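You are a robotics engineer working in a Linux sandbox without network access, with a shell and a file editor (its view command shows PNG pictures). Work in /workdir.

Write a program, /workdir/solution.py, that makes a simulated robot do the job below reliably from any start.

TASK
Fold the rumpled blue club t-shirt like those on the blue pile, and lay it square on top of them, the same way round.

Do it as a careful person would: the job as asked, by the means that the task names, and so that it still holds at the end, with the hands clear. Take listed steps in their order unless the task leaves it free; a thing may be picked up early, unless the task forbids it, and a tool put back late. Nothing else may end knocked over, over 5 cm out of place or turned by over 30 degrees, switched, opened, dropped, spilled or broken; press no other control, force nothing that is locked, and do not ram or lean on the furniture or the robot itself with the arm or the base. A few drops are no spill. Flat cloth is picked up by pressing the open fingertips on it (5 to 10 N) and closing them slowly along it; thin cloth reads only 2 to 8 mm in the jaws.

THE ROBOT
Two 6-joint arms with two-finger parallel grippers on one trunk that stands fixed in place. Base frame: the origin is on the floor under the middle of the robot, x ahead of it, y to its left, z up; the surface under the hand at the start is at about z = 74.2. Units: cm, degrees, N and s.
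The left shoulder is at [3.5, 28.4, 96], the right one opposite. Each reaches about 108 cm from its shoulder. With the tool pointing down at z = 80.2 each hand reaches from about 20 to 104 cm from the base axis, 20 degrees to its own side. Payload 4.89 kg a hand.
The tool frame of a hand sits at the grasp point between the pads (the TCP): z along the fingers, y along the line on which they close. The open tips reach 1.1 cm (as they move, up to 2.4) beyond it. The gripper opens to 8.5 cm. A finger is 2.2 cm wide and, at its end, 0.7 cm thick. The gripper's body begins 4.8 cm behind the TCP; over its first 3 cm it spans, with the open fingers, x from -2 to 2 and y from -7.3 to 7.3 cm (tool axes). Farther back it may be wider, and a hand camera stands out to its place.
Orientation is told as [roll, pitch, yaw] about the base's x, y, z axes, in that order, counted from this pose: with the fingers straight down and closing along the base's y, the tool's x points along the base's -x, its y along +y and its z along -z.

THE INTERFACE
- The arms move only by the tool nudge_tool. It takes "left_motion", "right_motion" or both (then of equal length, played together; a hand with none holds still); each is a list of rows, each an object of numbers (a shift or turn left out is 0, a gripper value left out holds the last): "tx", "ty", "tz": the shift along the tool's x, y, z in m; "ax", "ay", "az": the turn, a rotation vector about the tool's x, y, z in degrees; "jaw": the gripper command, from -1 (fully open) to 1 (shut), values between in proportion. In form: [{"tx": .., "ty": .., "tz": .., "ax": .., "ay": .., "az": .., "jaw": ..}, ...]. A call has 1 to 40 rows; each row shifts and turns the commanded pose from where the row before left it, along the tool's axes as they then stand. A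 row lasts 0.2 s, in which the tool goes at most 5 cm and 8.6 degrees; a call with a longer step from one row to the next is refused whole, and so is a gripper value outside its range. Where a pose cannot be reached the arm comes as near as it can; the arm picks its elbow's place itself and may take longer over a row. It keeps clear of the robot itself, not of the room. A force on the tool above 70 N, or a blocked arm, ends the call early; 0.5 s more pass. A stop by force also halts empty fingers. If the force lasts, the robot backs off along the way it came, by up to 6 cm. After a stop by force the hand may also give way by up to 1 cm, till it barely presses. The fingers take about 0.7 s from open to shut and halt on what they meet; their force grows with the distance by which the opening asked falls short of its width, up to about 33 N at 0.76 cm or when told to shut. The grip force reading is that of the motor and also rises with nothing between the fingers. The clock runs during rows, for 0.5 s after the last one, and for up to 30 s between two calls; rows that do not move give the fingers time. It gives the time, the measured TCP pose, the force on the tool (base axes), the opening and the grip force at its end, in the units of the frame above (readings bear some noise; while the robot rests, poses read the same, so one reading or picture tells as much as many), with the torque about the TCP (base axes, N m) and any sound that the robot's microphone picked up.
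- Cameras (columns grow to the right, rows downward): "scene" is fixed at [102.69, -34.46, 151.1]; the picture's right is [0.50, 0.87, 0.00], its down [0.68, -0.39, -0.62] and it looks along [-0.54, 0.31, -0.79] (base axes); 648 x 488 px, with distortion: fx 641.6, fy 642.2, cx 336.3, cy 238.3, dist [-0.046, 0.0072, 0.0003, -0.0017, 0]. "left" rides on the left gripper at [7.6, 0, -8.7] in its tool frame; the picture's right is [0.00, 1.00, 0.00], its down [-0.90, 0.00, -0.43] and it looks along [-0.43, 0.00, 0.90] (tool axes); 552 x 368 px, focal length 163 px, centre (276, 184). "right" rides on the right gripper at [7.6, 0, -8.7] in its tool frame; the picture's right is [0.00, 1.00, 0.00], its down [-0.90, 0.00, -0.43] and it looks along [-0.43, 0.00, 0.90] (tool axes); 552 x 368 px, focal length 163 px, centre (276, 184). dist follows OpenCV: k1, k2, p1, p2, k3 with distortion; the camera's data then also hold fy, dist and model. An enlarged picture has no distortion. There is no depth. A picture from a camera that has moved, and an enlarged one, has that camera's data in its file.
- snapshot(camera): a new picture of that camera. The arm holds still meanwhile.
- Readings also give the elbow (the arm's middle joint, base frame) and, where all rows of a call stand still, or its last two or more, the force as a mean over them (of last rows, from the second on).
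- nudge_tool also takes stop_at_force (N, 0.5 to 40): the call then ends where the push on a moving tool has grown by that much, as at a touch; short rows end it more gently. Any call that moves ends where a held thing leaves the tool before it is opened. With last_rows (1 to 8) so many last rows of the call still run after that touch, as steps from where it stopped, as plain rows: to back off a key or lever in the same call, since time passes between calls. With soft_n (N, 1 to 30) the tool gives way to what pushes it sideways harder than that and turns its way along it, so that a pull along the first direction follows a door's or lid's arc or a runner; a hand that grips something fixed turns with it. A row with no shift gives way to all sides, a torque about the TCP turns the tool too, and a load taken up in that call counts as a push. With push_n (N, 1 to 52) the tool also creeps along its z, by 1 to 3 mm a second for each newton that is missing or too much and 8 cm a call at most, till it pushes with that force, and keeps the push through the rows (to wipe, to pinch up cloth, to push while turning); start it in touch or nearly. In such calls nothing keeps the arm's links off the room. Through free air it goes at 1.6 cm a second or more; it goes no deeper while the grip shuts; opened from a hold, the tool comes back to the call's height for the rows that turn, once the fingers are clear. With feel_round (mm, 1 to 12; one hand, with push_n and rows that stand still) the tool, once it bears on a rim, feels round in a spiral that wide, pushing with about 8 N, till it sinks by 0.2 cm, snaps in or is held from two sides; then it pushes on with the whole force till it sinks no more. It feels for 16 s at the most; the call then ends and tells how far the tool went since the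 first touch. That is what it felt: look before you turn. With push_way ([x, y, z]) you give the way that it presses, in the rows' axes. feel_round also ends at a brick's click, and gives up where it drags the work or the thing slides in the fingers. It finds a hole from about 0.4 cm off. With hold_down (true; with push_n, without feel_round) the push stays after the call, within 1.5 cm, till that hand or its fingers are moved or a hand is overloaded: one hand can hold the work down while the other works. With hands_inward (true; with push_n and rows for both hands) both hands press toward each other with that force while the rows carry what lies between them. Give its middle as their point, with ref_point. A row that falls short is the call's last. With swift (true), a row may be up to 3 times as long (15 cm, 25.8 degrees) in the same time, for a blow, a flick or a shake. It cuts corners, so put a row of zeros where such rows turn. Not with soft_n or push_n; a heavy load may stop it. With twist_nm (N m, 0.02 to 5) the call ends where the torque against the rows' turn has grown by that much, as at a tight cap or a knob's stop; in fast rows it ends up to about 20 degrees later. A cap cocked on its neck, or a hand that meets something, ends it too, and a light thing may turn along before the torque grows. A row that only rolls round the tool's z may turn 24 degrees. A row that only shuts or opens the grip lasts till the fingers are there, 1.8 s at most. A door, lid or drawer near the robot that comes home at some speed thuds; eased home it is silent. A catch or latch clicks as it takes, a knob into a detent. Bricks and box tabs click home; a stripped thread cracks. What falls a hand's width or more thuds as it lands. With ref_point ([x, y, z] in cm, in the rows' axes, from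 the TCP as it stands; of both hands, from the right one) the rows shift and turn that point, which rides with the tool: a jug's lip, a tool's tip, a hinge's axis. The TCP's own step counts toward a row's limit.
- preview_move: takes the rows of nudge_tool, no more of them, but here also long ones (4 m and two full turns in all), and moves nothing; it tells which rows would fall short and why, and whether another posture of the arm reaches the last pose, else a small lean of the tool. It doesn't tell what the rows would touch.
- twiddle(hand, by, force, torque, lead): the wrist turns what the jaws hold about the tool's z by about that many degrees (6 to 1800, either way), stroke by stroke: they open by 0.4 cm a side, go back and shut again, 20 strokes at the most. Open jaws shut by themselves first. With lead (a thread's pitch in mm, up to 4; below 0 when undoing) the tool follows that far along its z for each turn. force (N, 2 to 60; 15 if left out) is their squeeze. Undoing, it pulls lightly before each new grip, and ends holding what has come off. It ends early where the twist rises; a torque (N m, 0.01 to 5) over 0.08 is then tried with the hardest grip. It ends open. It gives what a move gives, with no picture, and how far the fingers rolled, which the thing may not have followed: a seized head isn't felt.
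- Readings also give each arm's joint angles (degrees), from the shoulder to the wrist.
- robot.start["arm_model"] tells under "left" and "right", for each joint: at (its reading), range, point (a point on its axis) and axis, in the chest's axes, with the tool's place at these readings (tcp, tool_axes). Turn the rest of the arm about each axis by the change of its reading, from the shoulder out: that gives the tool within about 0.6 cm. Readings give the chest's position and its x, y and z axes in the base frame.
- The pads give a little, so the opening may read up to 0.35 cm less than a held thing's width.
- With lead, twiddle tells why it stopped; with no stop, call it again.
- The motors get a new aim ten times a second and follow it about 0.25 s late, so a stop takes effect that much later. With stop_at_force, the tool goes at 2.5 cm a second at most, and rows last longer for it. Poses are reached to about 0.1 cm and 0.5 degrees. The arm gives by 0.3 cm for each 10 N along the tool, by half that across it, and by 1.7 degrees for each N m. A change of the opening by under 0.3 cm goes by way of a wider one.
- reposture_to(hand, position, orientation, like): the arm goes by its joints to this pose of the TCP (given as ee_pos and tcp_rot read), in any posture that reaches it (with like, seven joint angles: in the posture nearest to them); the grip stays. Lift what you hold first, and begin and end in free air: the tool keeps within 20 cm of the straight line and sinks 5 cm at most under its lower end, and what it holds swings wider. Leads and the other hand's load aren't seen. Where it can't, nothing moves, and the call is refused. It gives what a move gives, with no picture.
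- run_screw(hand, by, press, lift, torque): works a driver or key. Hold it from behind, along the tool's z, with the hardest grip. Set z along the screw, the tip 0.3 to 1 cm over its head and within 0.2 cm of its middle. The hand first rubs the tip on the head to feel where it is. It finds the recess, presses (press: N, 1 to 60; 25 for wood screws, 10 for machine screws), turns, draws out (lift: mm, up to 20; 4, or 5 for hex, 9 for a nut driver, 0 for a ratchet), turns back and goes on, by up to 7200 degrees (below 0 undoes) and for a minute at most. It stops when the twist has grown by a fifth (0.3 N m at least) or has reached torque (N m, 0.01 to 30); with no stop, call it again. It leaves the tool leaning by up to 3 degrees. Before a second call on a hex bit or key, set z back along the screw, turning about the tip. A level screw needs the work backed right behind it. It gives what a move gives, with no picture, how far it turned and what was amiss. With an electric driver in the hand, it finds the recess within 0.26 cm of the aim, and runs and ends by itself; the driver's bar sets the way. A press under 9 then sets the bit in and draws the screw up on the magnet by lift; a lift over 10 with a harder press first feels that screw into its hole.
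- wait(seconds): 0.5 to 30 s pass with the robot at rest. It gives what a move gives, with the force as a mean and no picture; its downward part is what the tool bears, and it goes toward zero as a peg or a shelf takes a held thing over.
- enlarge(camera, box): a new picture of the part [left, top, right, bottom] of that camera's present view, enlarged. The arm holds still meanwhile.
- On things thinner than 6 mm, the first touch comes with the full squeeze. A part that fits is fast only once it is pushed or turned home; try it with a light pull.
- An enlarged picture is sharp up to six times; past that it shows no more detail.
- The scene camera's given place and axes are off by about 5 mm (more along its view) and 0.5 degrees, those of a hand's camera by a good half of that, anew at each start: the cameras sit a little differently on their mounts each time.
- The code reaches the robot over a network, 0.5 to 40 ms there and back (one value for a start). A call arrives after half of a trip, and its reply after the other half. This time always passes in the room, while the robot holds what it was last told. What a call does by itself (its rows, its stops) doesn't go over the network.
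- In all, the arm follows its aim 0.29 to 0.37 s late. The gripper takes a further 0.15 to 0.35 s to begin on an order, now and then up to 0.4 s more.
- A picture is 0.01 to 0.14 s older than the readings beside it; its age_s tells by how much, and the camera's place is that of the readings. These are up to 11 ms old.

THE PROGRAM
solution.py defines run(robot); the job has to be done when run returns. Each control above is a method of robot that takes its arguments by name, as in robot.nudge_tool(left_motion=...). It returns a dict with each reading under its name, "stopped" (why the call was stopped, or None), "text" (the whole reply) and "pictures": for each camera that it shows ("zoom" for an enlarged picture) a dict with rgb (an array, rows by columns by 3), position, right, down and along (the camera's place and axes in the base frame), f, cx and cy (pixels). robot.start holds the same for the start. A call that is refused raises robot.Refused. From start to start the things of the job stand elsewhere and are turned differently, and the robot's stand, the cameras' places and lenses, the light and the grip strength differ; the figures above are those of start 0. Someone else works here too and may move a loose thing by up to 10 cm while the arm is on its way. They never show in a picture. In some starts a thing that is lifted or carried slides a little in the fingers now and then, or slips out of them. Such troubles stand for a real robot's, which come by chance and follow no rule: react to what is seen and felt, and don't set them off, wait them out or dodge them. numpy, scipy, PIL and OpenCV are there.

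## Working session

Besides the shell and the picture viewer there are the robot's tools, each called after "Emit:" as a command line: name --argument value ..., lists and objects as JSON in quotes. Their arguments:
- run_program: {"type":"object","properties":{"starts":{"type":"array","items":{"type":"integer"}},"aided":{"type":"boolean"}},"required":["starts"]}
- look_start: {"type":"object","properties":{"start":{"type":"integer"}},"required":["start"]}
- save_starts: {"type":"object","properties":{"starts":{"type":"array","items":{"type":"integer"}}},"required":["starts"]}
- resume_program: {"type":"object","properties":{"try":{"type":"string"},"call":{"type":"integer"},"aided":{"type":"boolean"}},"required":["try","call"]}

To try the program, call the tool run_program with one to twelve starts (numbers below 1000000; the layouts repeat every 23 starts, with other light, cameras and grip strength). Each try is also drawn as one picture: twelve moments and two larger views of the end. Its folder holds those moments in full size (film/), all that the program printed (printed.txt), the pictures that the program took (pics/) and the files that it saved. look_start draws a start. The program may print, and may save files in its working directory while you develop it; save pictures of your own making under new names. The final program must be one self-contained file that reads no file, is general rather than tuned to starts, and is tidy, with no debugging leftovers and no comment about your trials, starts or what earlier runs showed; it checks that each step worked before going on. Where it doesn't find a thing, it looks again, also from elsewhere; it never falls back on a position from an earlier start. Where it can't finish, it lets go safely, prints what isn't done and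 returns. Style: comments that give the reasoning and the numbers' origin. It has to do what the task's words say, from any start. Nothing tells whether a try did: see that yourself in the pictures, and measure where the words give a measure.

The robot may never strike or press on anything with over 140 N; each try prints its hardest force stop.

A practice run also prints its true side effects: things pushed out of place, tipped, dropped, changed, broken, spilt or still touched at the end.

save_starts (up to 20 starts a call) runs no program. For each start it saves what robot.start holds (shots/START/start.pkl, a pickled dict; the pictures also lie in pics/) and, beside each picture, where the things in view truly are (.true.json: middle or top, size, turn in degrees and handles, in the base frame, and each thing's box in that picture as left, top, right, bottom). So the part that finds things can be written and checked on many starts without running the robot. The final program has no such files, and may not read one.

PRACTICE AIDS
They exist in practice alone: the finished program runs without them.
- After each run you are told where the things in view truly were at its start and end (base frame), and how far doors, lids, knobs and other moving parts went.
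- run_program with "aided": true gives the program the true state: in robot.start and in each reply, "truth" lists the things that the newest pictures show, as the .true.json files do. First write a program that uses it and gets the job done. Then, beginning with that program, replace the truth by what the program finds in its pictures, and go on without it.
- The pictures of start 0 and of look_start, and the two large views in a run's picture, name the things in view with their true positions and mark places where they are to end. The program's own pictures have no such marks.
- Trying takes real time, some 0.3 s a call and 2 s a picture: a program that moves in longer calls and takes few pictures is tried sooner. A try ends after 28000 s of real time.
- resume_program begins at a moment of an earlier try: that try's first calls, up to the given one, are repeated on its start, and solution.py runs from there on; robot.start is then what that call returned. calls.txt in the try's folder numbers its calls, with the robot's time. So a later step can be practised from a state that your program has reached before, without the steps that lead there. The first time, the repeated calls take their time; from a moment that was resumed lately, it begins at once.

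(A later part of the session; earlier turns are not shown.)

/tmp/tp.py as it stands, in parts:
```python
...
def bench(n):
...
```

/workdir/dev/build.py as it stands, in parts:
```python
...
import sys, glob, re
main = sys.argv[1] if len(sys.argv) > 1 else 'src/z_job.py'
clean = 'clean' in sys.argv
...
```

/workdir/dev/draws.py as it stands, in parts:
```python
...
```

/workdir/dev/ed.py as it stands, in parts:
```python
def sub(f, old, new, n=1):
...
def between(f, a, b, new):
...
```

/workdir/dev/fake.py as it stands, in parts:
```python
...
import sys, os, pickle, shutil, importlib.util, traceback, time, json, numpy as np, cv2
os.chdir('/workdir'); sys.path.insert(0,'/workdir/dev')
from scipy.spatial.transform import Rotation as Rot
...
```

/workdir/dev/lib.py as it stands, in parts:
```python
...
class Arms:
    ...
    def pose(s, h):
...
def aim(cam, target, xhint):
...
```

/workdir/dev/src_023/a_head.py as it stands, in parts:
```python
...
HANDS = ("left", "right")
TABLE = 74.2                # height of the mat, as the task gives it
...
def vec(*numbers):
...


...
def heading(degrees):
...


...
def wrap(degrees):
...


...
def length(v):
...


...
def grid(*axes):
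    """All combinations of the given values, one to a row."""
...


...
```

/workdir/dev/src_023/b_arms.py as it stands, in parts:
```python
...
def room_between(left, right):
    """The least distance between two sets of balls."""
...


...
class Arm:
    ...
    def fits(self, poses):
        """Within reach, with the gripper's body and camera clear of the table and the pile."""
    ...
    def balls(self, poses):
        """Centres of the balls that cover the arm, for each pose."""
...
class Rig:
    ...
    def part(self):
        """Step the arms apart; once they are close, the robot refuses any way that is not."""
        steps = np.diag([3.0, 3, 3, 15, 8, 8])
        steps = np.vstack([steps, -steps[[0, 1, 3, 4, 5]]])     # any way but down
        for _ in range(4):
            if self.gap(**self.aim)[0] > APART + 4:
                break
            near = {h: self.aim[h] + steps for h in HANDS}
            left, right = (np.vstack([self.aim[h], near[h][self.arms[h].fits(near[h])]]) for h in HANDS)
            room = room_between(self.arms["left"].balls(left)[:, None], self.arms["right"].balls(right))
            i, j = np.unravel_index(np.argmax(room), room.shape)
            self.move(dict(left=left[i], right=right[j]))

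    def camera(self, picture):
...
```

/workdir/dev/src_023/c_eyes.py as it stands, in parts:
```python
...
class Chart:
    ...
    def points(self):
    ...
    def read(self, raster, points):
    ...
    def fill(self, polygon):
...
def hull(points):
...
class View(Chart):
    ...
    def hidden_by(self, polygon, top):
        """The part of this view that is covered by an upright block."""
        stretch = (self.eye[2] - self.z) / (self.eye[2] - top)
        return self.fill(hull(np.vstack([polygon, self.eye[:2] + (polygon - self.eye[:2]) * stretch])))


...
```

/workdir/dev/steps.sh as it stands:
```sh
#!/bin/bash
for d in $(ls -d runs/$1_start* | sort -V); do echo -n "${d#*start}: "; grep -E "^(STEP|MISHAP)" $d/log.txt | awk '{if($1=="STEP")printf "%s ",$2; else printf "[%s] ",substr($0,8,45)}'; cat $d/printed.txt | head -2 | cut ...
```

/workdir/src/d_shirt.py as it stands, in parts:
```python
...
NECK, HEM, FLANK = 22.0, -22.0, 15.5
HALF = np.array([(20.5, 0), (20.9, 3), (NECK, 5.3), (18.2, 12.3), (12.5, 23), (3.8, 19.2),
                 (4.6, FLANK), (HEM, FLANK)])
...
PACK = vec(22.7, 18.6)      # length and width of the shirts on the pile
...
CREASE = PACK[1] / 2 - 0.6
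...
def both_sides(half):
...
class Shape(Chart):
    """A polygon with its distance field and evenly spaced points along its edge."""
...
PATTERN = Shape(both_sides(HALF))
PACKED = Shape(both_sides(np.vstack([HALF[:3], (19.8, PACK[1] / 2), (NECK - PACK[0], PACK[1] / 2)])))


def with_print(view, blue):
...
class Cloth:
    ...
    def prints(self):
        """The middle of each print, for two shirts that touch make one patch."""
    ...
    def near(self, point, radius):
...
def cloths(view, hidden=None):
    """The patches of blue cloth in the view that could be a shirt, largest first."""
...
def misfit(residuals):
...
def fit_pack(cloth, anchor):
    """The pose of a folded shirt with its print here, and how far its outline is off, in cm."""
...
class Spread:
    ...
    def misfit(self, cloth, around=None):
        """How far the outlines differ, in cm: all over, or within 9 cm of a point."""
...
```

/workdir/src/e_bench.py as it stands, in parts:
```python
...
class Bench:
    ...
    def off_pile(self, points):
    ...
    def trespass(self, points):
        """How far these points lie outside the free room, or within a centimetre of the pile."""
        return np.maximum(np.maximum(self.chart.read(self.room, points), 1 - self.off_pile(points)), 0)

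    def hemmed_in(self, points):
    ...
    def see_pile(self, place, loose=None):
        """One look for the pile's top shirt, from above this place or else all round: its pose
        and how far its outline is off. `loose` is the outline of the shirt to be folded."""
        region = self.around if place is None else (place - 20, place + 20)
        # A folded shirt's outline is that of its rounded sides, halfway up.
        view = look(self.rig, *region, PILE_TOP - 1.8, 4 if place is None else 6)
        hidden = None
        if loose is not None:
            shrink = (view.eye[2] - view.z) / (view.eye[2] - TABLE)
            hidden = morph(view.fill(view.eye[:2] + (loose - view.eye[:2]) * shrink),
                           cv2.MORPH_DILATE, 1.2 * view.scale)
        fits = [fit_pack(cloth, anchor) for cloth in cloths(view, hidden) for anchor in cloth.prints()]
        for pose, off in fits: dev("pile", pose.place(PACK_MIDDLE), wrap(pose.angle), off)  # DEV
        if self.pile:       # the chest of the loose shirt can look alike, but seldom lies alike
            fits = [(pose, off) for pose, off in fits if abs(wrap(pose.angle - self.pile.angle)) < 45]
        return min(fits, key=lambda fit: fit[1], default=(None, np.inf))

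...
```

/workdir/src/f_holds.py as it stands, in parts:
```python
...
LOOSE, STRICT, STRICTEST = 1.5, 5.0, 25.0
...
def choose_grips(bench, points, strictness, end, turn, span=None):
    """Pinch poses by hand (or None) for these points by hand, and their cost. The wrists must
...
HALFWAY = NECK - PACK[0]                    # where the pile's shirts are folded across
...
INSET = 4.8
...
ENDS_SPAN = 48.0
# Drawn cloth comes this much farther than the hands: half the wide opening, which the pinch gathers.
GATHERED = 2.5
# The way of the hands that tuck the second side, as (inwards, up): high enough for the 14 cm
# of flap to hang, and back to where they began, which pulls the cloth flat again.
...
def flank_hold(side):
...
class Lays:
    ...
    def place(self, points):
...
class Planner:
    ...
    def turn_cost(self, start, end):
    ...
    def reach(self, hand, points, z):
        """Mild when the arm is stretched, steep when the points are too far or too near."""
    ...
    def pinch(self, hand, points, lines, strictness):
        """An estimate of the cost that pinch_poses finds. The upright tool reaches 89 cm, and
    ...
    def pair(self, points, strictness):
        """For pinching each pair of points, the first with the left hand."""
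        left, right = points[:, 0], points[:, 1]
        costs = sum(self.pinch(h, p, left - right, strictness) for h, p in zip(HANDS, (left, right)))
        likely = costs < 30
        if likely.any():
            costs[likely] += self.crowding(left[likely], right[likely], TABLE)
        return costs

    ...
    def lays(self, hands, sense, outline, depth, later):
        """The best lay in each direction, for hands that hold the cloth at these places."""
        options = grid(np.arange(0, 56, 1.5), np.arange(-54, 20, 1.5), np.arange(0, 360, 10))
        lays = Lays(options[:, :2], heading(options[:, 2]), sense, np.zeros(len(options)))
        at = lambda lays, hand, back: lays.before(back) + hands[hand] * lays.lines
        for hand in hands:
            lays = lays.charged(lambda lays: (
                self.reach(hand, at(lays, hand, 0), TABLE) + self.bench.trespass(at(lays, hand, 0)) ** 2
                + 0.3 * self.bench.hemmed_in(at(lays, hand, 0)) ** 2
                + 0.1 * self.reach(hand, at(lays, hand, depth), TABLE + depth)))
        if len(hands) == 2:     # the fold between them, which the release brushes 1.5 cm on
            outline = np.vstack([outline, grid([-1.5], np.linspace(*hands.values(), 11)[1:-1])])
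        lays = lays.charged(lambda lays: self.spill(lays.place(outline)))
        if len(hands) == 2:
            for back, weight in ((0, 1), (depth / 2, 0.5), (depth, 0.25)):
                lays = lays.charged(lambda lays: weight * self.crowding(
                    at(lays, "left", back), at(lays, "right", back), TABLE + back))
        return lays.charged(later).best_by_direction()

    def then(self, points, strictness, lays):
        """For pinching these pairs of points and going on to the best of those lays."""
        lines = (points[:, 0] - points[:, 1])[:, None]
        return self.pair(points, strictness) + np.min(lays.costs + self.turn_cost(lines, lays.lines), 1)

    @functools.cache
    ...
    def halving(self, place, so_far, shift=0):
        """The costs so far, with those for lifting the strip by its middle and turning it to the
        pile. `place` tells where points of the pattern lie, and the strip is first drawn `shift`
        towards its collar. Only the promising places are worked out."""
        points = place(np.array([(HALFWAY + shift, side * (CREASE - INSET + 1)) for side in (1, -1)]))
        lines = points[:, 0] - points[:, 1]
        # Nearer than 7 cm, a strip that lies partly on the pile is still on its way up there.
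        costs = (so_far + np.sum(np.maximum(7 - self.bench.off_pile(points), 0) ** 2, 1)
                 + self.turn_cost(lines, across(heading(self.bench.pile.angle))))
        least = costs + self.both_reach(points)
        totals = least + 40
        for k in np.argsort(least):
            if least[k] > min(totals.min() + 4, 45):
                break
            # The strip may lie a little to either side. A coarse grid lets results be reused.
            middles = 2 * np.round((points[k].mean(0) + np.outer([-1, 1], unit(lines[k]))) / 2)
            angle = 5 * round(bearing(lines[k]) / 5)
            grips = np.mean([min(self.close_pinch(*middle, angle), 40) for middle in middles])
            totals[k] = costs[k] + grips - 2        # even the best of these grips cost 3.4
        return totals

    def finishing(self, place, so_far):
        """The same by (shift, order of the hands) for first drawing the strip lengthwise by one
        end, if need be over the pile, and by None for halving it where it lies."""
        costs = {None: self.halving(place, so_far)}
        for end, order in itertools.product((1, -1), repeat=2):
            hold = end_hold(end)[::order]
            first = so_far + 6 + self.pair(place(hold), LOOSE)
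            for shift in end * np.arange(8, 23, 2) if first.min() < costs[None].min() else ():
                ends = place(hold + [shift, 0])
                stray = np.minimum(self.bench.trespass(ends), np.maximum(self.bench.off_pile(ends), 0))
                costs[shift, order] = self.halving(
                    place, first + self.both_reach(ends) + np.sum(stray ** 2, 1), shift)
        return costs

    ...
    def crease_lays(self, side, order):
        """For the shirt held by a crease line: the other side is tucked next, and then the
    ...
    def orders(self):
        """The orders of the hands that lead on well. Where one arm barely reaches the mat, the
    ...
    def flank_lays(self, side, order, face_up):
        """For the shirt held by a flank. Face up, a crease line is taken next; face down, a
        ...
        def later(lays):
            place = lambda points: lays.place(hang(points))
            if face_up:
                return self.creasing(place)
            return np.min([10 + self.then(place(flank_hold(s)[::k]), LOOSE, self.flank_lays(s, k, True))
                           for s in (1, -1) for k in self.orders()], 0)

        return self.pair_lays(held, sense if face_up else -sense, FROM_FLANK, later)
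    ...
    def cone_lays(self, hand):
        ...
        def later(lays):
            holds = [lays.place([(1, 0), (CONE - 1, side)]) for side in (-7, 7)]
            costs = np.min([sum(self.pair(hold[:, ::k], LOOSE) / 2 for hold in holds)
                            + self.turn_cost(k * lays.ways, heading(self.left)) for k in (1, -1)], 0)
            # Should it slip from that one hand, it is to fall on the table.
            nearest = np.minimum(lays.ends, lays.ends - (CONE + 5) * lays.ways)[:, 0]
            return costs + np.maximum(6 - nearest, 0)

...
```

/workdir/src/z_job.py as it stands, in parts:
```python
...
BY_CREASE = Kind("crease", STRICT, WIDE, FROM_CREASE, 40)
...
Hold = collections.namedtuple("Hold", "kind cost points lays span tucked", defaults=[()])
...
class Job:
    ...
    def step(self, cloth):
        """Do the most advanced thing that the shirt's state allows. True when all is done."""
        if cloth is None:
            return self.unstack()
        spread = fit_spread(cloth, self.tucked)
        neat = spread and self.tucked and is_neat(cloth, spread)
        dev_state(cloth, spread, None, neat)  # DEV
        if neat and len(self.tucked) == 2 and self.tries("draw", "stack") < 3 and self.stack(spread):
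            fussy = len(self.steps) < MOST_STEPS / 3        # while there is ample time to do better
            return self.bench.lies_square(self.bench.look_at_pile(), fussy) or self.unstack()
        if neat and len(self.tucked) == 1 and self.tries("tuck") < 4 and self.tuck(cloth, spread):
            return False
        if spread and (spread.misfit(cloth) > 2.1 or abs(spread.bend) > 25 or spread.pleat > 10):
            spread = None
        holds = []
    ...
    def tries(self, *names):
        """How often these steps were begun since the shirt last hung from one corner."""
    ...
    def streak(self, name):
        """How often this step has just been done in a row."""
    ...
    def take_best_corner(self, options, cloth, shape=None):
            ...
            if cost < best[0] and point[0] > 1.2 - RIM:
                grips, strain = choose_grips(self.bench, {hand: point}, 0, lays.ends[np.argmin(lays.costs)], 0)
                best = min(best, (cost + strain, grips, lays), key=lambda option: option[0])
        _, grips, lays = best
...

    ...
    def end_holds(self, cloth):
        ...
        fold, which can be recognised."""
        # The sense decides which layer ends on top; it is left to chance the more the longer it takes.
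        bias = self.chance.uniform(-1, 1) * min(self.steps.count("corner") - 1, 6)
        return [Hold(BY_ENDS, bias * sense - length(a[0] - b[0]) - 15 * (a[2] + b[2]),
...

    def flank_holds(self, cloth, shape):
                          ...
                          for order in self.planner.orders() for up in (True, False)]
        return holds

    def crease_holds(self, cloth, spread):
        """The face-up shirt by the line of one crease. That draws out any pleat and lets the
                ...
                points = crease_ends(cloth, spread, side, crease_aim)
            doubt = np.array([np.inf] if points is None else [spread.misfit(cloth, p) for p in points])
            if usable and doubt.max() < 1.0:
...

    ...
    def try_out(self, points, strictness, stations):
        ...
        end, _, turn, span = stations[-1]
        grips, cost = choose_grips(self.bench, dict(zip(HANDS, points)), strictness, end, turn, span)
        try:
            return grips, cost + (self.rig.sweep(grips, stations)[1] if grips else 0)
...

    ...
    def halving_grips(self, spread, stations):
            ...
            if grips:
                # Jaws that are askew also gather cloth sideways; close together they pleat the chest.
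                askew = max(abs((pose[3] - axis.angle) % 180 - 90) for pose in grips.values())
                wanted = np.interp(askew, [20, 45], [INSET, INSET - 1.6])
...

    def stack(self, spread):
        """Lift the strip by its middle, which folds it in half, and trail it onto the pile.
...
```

```bash
cd /workdir && cat > /tmp/e5.py <<'EOF'
import sys; sys.path.insert(0,'/workdir/dev')
from ed import *
sub('b_arms.py','''            near = {h: self.aim[h] + steps for h in HANDS}
            left, right = (np.vstack([self.aim[h], near[h][self.arms[h].fits(near[h])]]) for h in HANDS)
            room = room_between(self.arms["left"].balls(left)[:, None], self.arms["right"].balls(right))
''','''            near = {h: self.aim[h] + steps for h in HANDS}
            left, right = (np.vstack([self.aim[h], near[h][self.arms[h].fits(near[h])]])
                           for h in HANDS)
            room = room_between(self.arms["left"].balls(left)[:, None],
                                self.arms["right"].balls(right))
''')
sub('c_eyes.py','''        return self.fill(hull(np.vstack([polygon, self.eye[:2] + (polygon - self.eye[:2]) * stretch])))
''','''        shadow = self.eye[:2] + (polygon - self.eye[:2]) * stretch
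        return self.fill(hull(np.vstack([polygon, shadow])))
''')
sub('d_shirt.py','''PACKED = Shape(both_sides(np.vstack([HALF[:3], (19.8, PACK[1] / 2), (NECK - PACK[0], PACK[1] / 2)])))
''','''PACKED = Shape(both_sides(np.vstack([HALF[:3], (19.8, PACK[1] / 2),
                                     (NECK - PACK[0], PACK[1] / 2)])))
''')
sub('e_bench.py','''        return np.maximum(np.maximum(self.chart.read(self.room, points), 1 - self.off_pile(points)), 0)
''','''        return np.maximum(self.chart.read(self.room, points), 1 - self.off_pile(points)).clip(0)
''')
sub('e_bench.py','''        fits = [fit_pack(cloth, anchor) for cloth in cloths(view, hidden) for anchor in cloth.prints()]
''','''        fits = [fit_pack(cloth, mark) for cloth in cloths(view, hidden) for mark in cloth.prints()]
''')
sub('e_bench.py','''            fits = [(pose, off) for pose, off in fits if abs(wrap(pose.angle - self.pile.angle)) < 45]
''','''            fits = [fit for fit in fits if abs(wrap(fit[0].angle - self.pile.angle)) < 45]
''')
sub('f_holds.py','''# Drawn cloth comes this much farther than the hands: half the wide opening, which the pinch gathers.
GATHERED = 2.5
''','''GATHERED = 2.5      # drawn cloth comes farther than the hands, by what the pinch has gathered
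''')
sub('f_holds.py','''        costs = sum(self.pinch(h, p, left - right, strictness) for h, p in zip(HANDS, (left, right)))
''','''        costs = (self.pinch("left", left, left - right, strictness)
                 + self.pinch("right", right, left - right, strictness))
''')
sub('f_holds.py','''                self.reach(hand, at(lays, hand, 0), TABLE) + self.bench.trespass(at(lays, hand, 0)) ** 2
''','''                self.reach(hand, at(lays, hand, 0), TABLE)
                + self.bench.trespass(at(lays, hand, 0)) ** 2
''')
sub('f_holds.py','''        lines = (points[:, 0] - points[:, 1])[:, None]
        return self.pair(points, strictness) + np.min(lays.costs + self.turn_cost(lines, lays.lines), 1)
''','''        turns = self.turn_cost((points[:, 0] - points[:, 1])[:, None], lays.lines)
        return self.pair(points, strictness) + np.min(lays.costs + turns, 1)
''')
sub('f_holds.py','''        points = place(np.array([(HALFWAY + shift, side * (CREASE - INSET + 1)) for side in (1, -1)]))
''','''        points = place(grid([HALFWAY + shift], vec(1, -1) * (CREASE - INSET + 1)))
''')
sub('f_holds.py','''                stray = np.minimum(self.bench.trespass(ends), np.maximum(self.bench.off_pile(ends), 0))
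''','''                stray = np.minimum(self.bench.trespass(ends), self.bench.off_pile(ends).clip(0))
''')
sub('f_holds.py','''            return np.min([10 + self.then(place(flank_hold(s)[::k]), LOOSE, self.flank_lays(s, k, True))
                           for s in (1, -1) for k in self.orders()], 0)
''','''            costs = [self.then(place(flank_hold(s)[::k]), LOOSE, self.flank_lays(s, k, True))
                     for s in (1, -1) for k in self.orders()]
            return 10 + np.min(costs, 0)
''')
sub('f_holds.py','''                            + self.turn_cost(k * lays.ways, heading(self.left)) for k in (1, -1)], 0)
''','''                            + self.turn_cost(k * lays.ways, heading(self.left))
                            for k in (1, -1)], 0)
''')
sub('z_job.py','''        if neat and len(self.tucked) == 2 and self.tries("draw", "stack") < 3 and self.stack(spread):
''','''        strip = neat and len(self.tucked) == 2
        if strip and self.tries("draw", "stack") < 3 and self.stack(spread):
''')
sub('z_job.py','''                grips, strain = choose_grips(self.bench, {hand: point}, 0, lays.ends[np.argmin(lays.costs)], 0)
''','''                end = lays.ends[np.argmin(lays.costs)]
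                grips, strain = choose_grips(self.bench, {hand: point}, 0, end, 0)
''')
sub('z_job.py','''        # The sense decides which layer ends on top; it is left to chance the more the longer it takes.
''','''        # The sense decides which layer ends on top. After failures it is varied.
''')
between('z_job.py','            doubt = np.array([np.inf] if points','        return holds\n\n    def lift','''            if not usable or points is None:
                continue
            doubt = np.array([spread.misfit(cloth, point) for point in points])
            if doubt.max() < 1.0:
                cost = 15 * (doubt - 0.4).clip(0).sum() + 12 * max(self.streak("crease") - 1, 0)
                holds += [Hold(BY_CREASE, cost, points[::order],
                               self.planner.crease_lays(side, order),
                               length(points[0] - points[1]), (side,))
                          for order in self.planner.orders()]
''')
sub('z_job.py','''        grips, cost = choose_grips(self.bench, dict(zip(HANDS, points)), strictness, end, turn, span)
''','''        points = dict(zip(HANDS, points))
        grips, cost = choose_grips(self.bench, points, strictness, end, turn, span)
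''')
sub('z_job.py','''                # Jaws that are askew also gather cloth sideways; close together they pleat the chest.
''','''                # Askew jaws also gather cloth sideways; close together they would pleat the chest.
''')
EOF
python3 /tmp/e5.py; python3 dev/build.py; grep -nE '^.{101,}$' src/[a-z]_*.py | grep -v '# DEV' | wc -l; (python3 dev/fake.py 0 1 2 3 4 5 6 7 8 9 10 11 > /tmp/f1.txt 2>&1 &) ; python3 dev/fake.py 12 13 14 15 16 17 18 19 20 21 22 > /tmp/f2.txt 2>&1; sleep 20; cat /tmp/f1.txt /tmp/f2.txt
```

```text
2076 lines
0
0 160s cpu23 gap2 corner ends flank crease tuck stack ['STACK [-1.   2.8] [-0.8 -3. ] True']
1 157s cpu21 gap2 corner ends flank crease tuck stack ['STACK [-0.8  3.2] [-0.8 -2.4] True']
2 235s cpu14 gap2 corner ends corner ends flank crease tuck draw stack ['DRAW', 'STACK [-1.  3.] [-0.8 -3. ] True']
3 166s cpu20 gap2 corner ends flank crease tuck stack ['STACK [-0.8  2. ] [-0.8 -3.4] True']
4 284s cpu11 gap2 corner ends corner ends corner ends flank crease tuck draw stack ['DRAW', 'STACK [-1.  3.] [-0.8 -3. ] True']
5 167s cpu30 gap2 corner ends flank crease tuck stack ['STACK [-0.6  2.2] [-0.8 -3.4] True']
6 231s cpu16 gap2 corner ends corner ends flank crease tuck draw stack ['DRAW', 'STACK [-1.  3.] [-0.8 -3. ] True']
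7 161s cpu24 gap2 corner ends flank crease tuck stack ['STACK [-0.8  2.8] [-0.8 -3. ] True']
8 157s cpu19 gap2 corner ends flank crease tuck stack ['STACK [-0.8  3.2] [-0.8 -2.4] True']
9 221s cpu27 gap2 corner ends flank crease tuck crease tuck draw stack ['DRAW', 'STACK [-1.   3.4] [-0.8 -2.2] True']
10 153s cpu29 gap2 corner ends flank crease tuck stack ['STACK [-0.8  3. ] [-0.6 -3. ] True']
11 155s cpu26 gap2 corner ends flank crease tuck stack ['STACK [-0.8  3. ] [-0.6 -3. ] True']
12 155s cpu22 gap2 corner ends flank crease tuck stack ['STACK [-0.8  3.2] [-0.8 -2.2] True']
13 156s cpu33 gap3 corner ends flank crease tuck stack ['STACK [-0.8  3.6] [-0.8 -3.6] True']
14 198s cpu20 gap2 corner ends flank flank crease tuck stack ['STACK [-0.8  3.2] [-0.6 -3. ] True']
15 193s cpu26 gap1 corner ends flank flank crease tuck stack ['STACK [-1.   3.8] [-0.6 -3.4] True']
16 192s cpu21 gap2 corner ends flank flank crease tuck stack ['STACK [-0.8  3. ] [-0.8 -2.8] True']
17 179s cpu27 gap2 corner ends flank crease tuck draw stack ['DRAW', 'STACK [-0.8  2.2] [-0.6 -3.4] True']
18 162s cpu21 gap2 corner ends flank crease tuck stack ['STACK [-0.8  3. ] [-0.8 -2.8] True']
19 163s cpu26 gap2 corner ends flank crease tuck stack ['STACK [-0.8  2.8] [-0.8 -3. ] True']
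20 158s cpu19 gap2 corner ends flank crease tuck stack ['STACK [-0.8  3.2] [-0.8 -2.2] True']
21 165s cpu31 gap2 corner ends flank crease tuck stack ['STACK [-0.6  2.4] [-0.8 -3.2] True']
22 232s cpu11 gap2 corner ends corner ends flank crease tuck draw stack ['DRAW', 'STACK [-1.  3.] [-0.8 -3. ] True']
```

```bash
cd /workdir && rm -rf dev/src_024 && cp -r src dev/src_024 && python3 -m py_compile solution.py
```

```text
(no output)
```

Emit:
run_program --starts '[301,303,305,321,326,344,308,314,316,304,320,315]'

```text
start 301: the program ran to its end; ended at 369 s after 127 calls; force stops 0; side effects: none; picture: runs/024_start301/film.png
truly, at the start (base frame, cm): blue club t-shirt middle [82.6, -22.2, 76.2]; folded blue t-shirt middle [55.0, -26.2, 77.1], turned -89.0 degrees; folded blue t-shirt middle [56.0, -25.8, 75.0], turned -91.0 degrees
truly, at the end (base frame, cm): blue club t-shirt middle [54.4, -25.5, 79.8]

start 303: the program ran to its end; ended at 2455 s after 826 calls; force stops 0; side effects: none; picture: runs/024_start303/film.png
truly, at the start (base frame, cm): blue club t-shirt middle [77.9, -35.0, 76.2]; folded blue t-shirt middle [50.0, -31.2, 77.1], turned -89.0 degrees; folded blue t-shirt middle [51.0, -30.8, 75.0], turned -91.0 degrees
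truly, at the end (base frame, cm): blue club t-shirt middle [48.7, -29.6, 79.6]; folded blue t-shirt middle [49.1, -28.1, 77.1], turned -85.0 degrees

start 305: the program ran to its end; ended at 337 s after 114 calls; force stops 0; side effects: none; picture: runs/024_start305/film.png
truly, at the start (base frame, cm): blue club t-shirt middle [81.2, -30.8, 76.2]; folded blue t-shirt middle [50.0, -26.2, 77.1], turned -89.0 degrees; folded blue t-shirt middle [51.0, -25.8, 75.0], turned -91.0 degrees; yellow polishing cloth middle [89.4, -63.6, 75.7]
truly, at the end (base frame, cm): blue club t-shirt middle [49.5, -26.3, 79.5]; brown mailer right front ear middle [23.2, 74.4, 74.1], turned to -0.0 degrees (shut 90.0, open 0.0)
truly, parts that move: brown mailer right front ear turns from 90 (shut) to 0 (open) degrees: -0 at the start, -0 to -0 on the way, -0 at the end

start 321: the program ran to its end; ended at 636 s after 216 calls; force stops 0; side effects: none; picture: runs/024_start321/film.png
truly, at the start (base frame, cm): blue club t-shirt middle [78.6, -36.7, 76.2]; folded blue t-shirt middle [50.0, -31.2, 77.1], turned -89.0 degrees; folded blue t-shirt middle [51.0, -30.8, 75.0], turned -91.0 degrees
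truly, at the end (base frame, cm): blue club t-shirt middle [49.5, -30.8, 79.5]; folded blue t-shirt middle [50.0, -30.9, 77.1], turned -90.0 degrees

start 326: the program ran to its end; ended at 327 s after 114 calls; force stops 0; side effects: none; picture: runs/024_start326/film.png
truly, at the start (base frame, cm): blue club t-shirt middle [77.9, -35.0, 76.2]; folded blue t-shirt middle [50.0, -31.2, 77.1], turned -89.0 degrees; folded blue t-shirt middle [51.0, -30.8, 75.0], turned -91.0 degrees; yellow polishing cloth middle [89.4, -68.6, 75.7]
truly, at the end (base frame, cm): blue club t-shirt middle [49.5, -30.5, 79.5]; folded blue t-shirt middle [50.0, -29.8, 77.1], turned -94.0 degrees

start 344: the program ran to its end; ended at 330 s after 114 calls; force stops 0; side effects: none; picture: runs/024_start344/film.png
truly, at the start (base frame, cm): blue club t-shirt middle [78.6, -36.7, 76.2]; folded blue t-shirt middle [50.0, -31.2, 77.1], turned -89.0 degrees; folded blue t-shirt middle [51.0, -30.8, 75.0], turned -91.0 degrees
truly, at the end (base frame, cm): blue club t-shirt middle [49.2, -31.5, 79.7]; brown mailer right front ear middle [23.2, 69.4, 74.1], turned to -0.0 degrees (shut 90.0, open 0.0); brown mailer right inner wall middle [30.2, 77.2, 74.1], turned to -0.0 degrees (shut 90.0, open 0.0); brown mailer right wall top middle [27.2, 77.2, 74.1], turned to -0.0 degrees (shut 90.0, open 0.0); folded blue t-shirt middle [50.0, -30.9, 77.1], turned -88.0 degrees; brown mailer right outer wall middle [24.1, 77.2, 74.1], turned to -0.0 degrees (shut 90.0, open 0.0)
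truly, parts that move: brown mailer right front ear turns from 90 (shut) to 0 (open) degrees: -0 at the start, -0 to -0 on the way, -0 at the end; brown mailer right inner wall turns from 90 (shut) to 0 (open) degrees: -0 at the start, -0 to -0 on the way, -0 at the end; brown mailer right wall top turns from 90 (shut) to 0 (open) degrees: -0 at the start, -0 to -0 on the way, -0 at the end; brown mailer right outer wall turns from 90 (shut) to 0 (open) degrees: -0 at the start, -0 to -0 on the way, -0 at the end

start 308: the program ran to its end; ended at 1082 s after 362 calls; force stops 0; side effects: none; picture: runs/024_start308/film.png
truly, at the start (base frame, cm): blue club t-shirt middle [83.9, 27.3, 76.2]; folded blue t-shirt middle [61.0, 9.7, 77.1], turned -44.0 degrees; folded blue t-shirt middle [61.4, 10.7, 75.0], turned -46.0 degrees
truly, at the end (base frame, cm): blue club t-shirt middle [59.2, 9.3, 79.1]

start 314: the program ran to its end; ended at 386 s after 128 calls; force stops 0; side effects: none; picture: runs/024_start314/film.png
truly, at the start (base frame, cm): blue club t-shirt middle [87.1, 27.1, 76.2]; folded blue t-shirt middle [61.0, 9.7, 77.1], turned -44.0 degrees; folded blue t-shirt middle [61.4, 10.7, 75.0], turned -46.0 degrees
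truly, at the end (base frame, cm): blue club t-shirt middle [60.4, 8.6, 79.8]

start 316: the program ran to its end; ended at 258 s after 83 calls; force stops 0; side effects: none; picture: runs/024_start316/film.png
truly, at the start (base frame, cm): blue club t-shirt middle [84.1, 31.4, 76.2]; folded blue t-shirt middle [61.0, 9.7, 77.1], turned -44.0 degrees; folded blue t-shirt middle [61.4, 10.7, 75.0], turned -46.0 degrees
truly, at the end (base frame, cm): blue club t-shirt middle [60.3, 9.4, 79.5]
truly, parts that move: door lever turns from 0 (shut) to 40 (open) degrees: -0 at the start, -0 to -0 on the way, -0 at the end

start 304: the program ran to its end; ended at 590 s after 193 calls; force stops 0; side effects: none; picture: runs/024_start304/film.png
truly, at the start (base frame, cm): blue club t-shirt middle [77.8, 27.5, 76.2]; folded blue t-shirt middle [57.5, 6.2, 77.1], turned -44.0 degrees; folded blue t-shirt middle [57.9, 7.2, 75.0], turned -46.0 degrees
truly, at the end (base frame, cm): blue club t-shirt middle [56.4, 6.2, 79.6]

start 320: the program ran to its end; ended at 284 s after 98 calls; force stops 0; side effects: none; picture: runs/024_start320/film.png
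truly, at the start (base frame, cm): blue club t-shirt middle [78.5, 24.8, 76.2]; folded blue t-shirt middle [57.5, 6.2, 77.1], turned -44.0 degrees; folded blue t-shirt middle [57.9, 7.2, 75.0], turned -46.0 degrees
truly, at the end (base frame, cm): blue club t-shirt middle [55.7, 5.4, 79.4]

start 315: the program ran to its end; ended at 245 s after 82 calls; force stops 0; side effects: none; picture: runs/024_start315/film.png
truly, at the start (base frame, cm): blue club t-shirt middle [70.5, 1.5, 76.2]; yellow polishing cloth middle [79.4, -38.7, 75.7]; folded blue t-shirt middle [40.0, -1.3, 77.1], turned -89.0 degrees; folded blue t-shirt middle [41.0, -0.9, 75.0], turned -91.0 degrees
truly, at the end (base frame, cm): blue club t-shirt middle [39.3, -0.9, 79.5]
```

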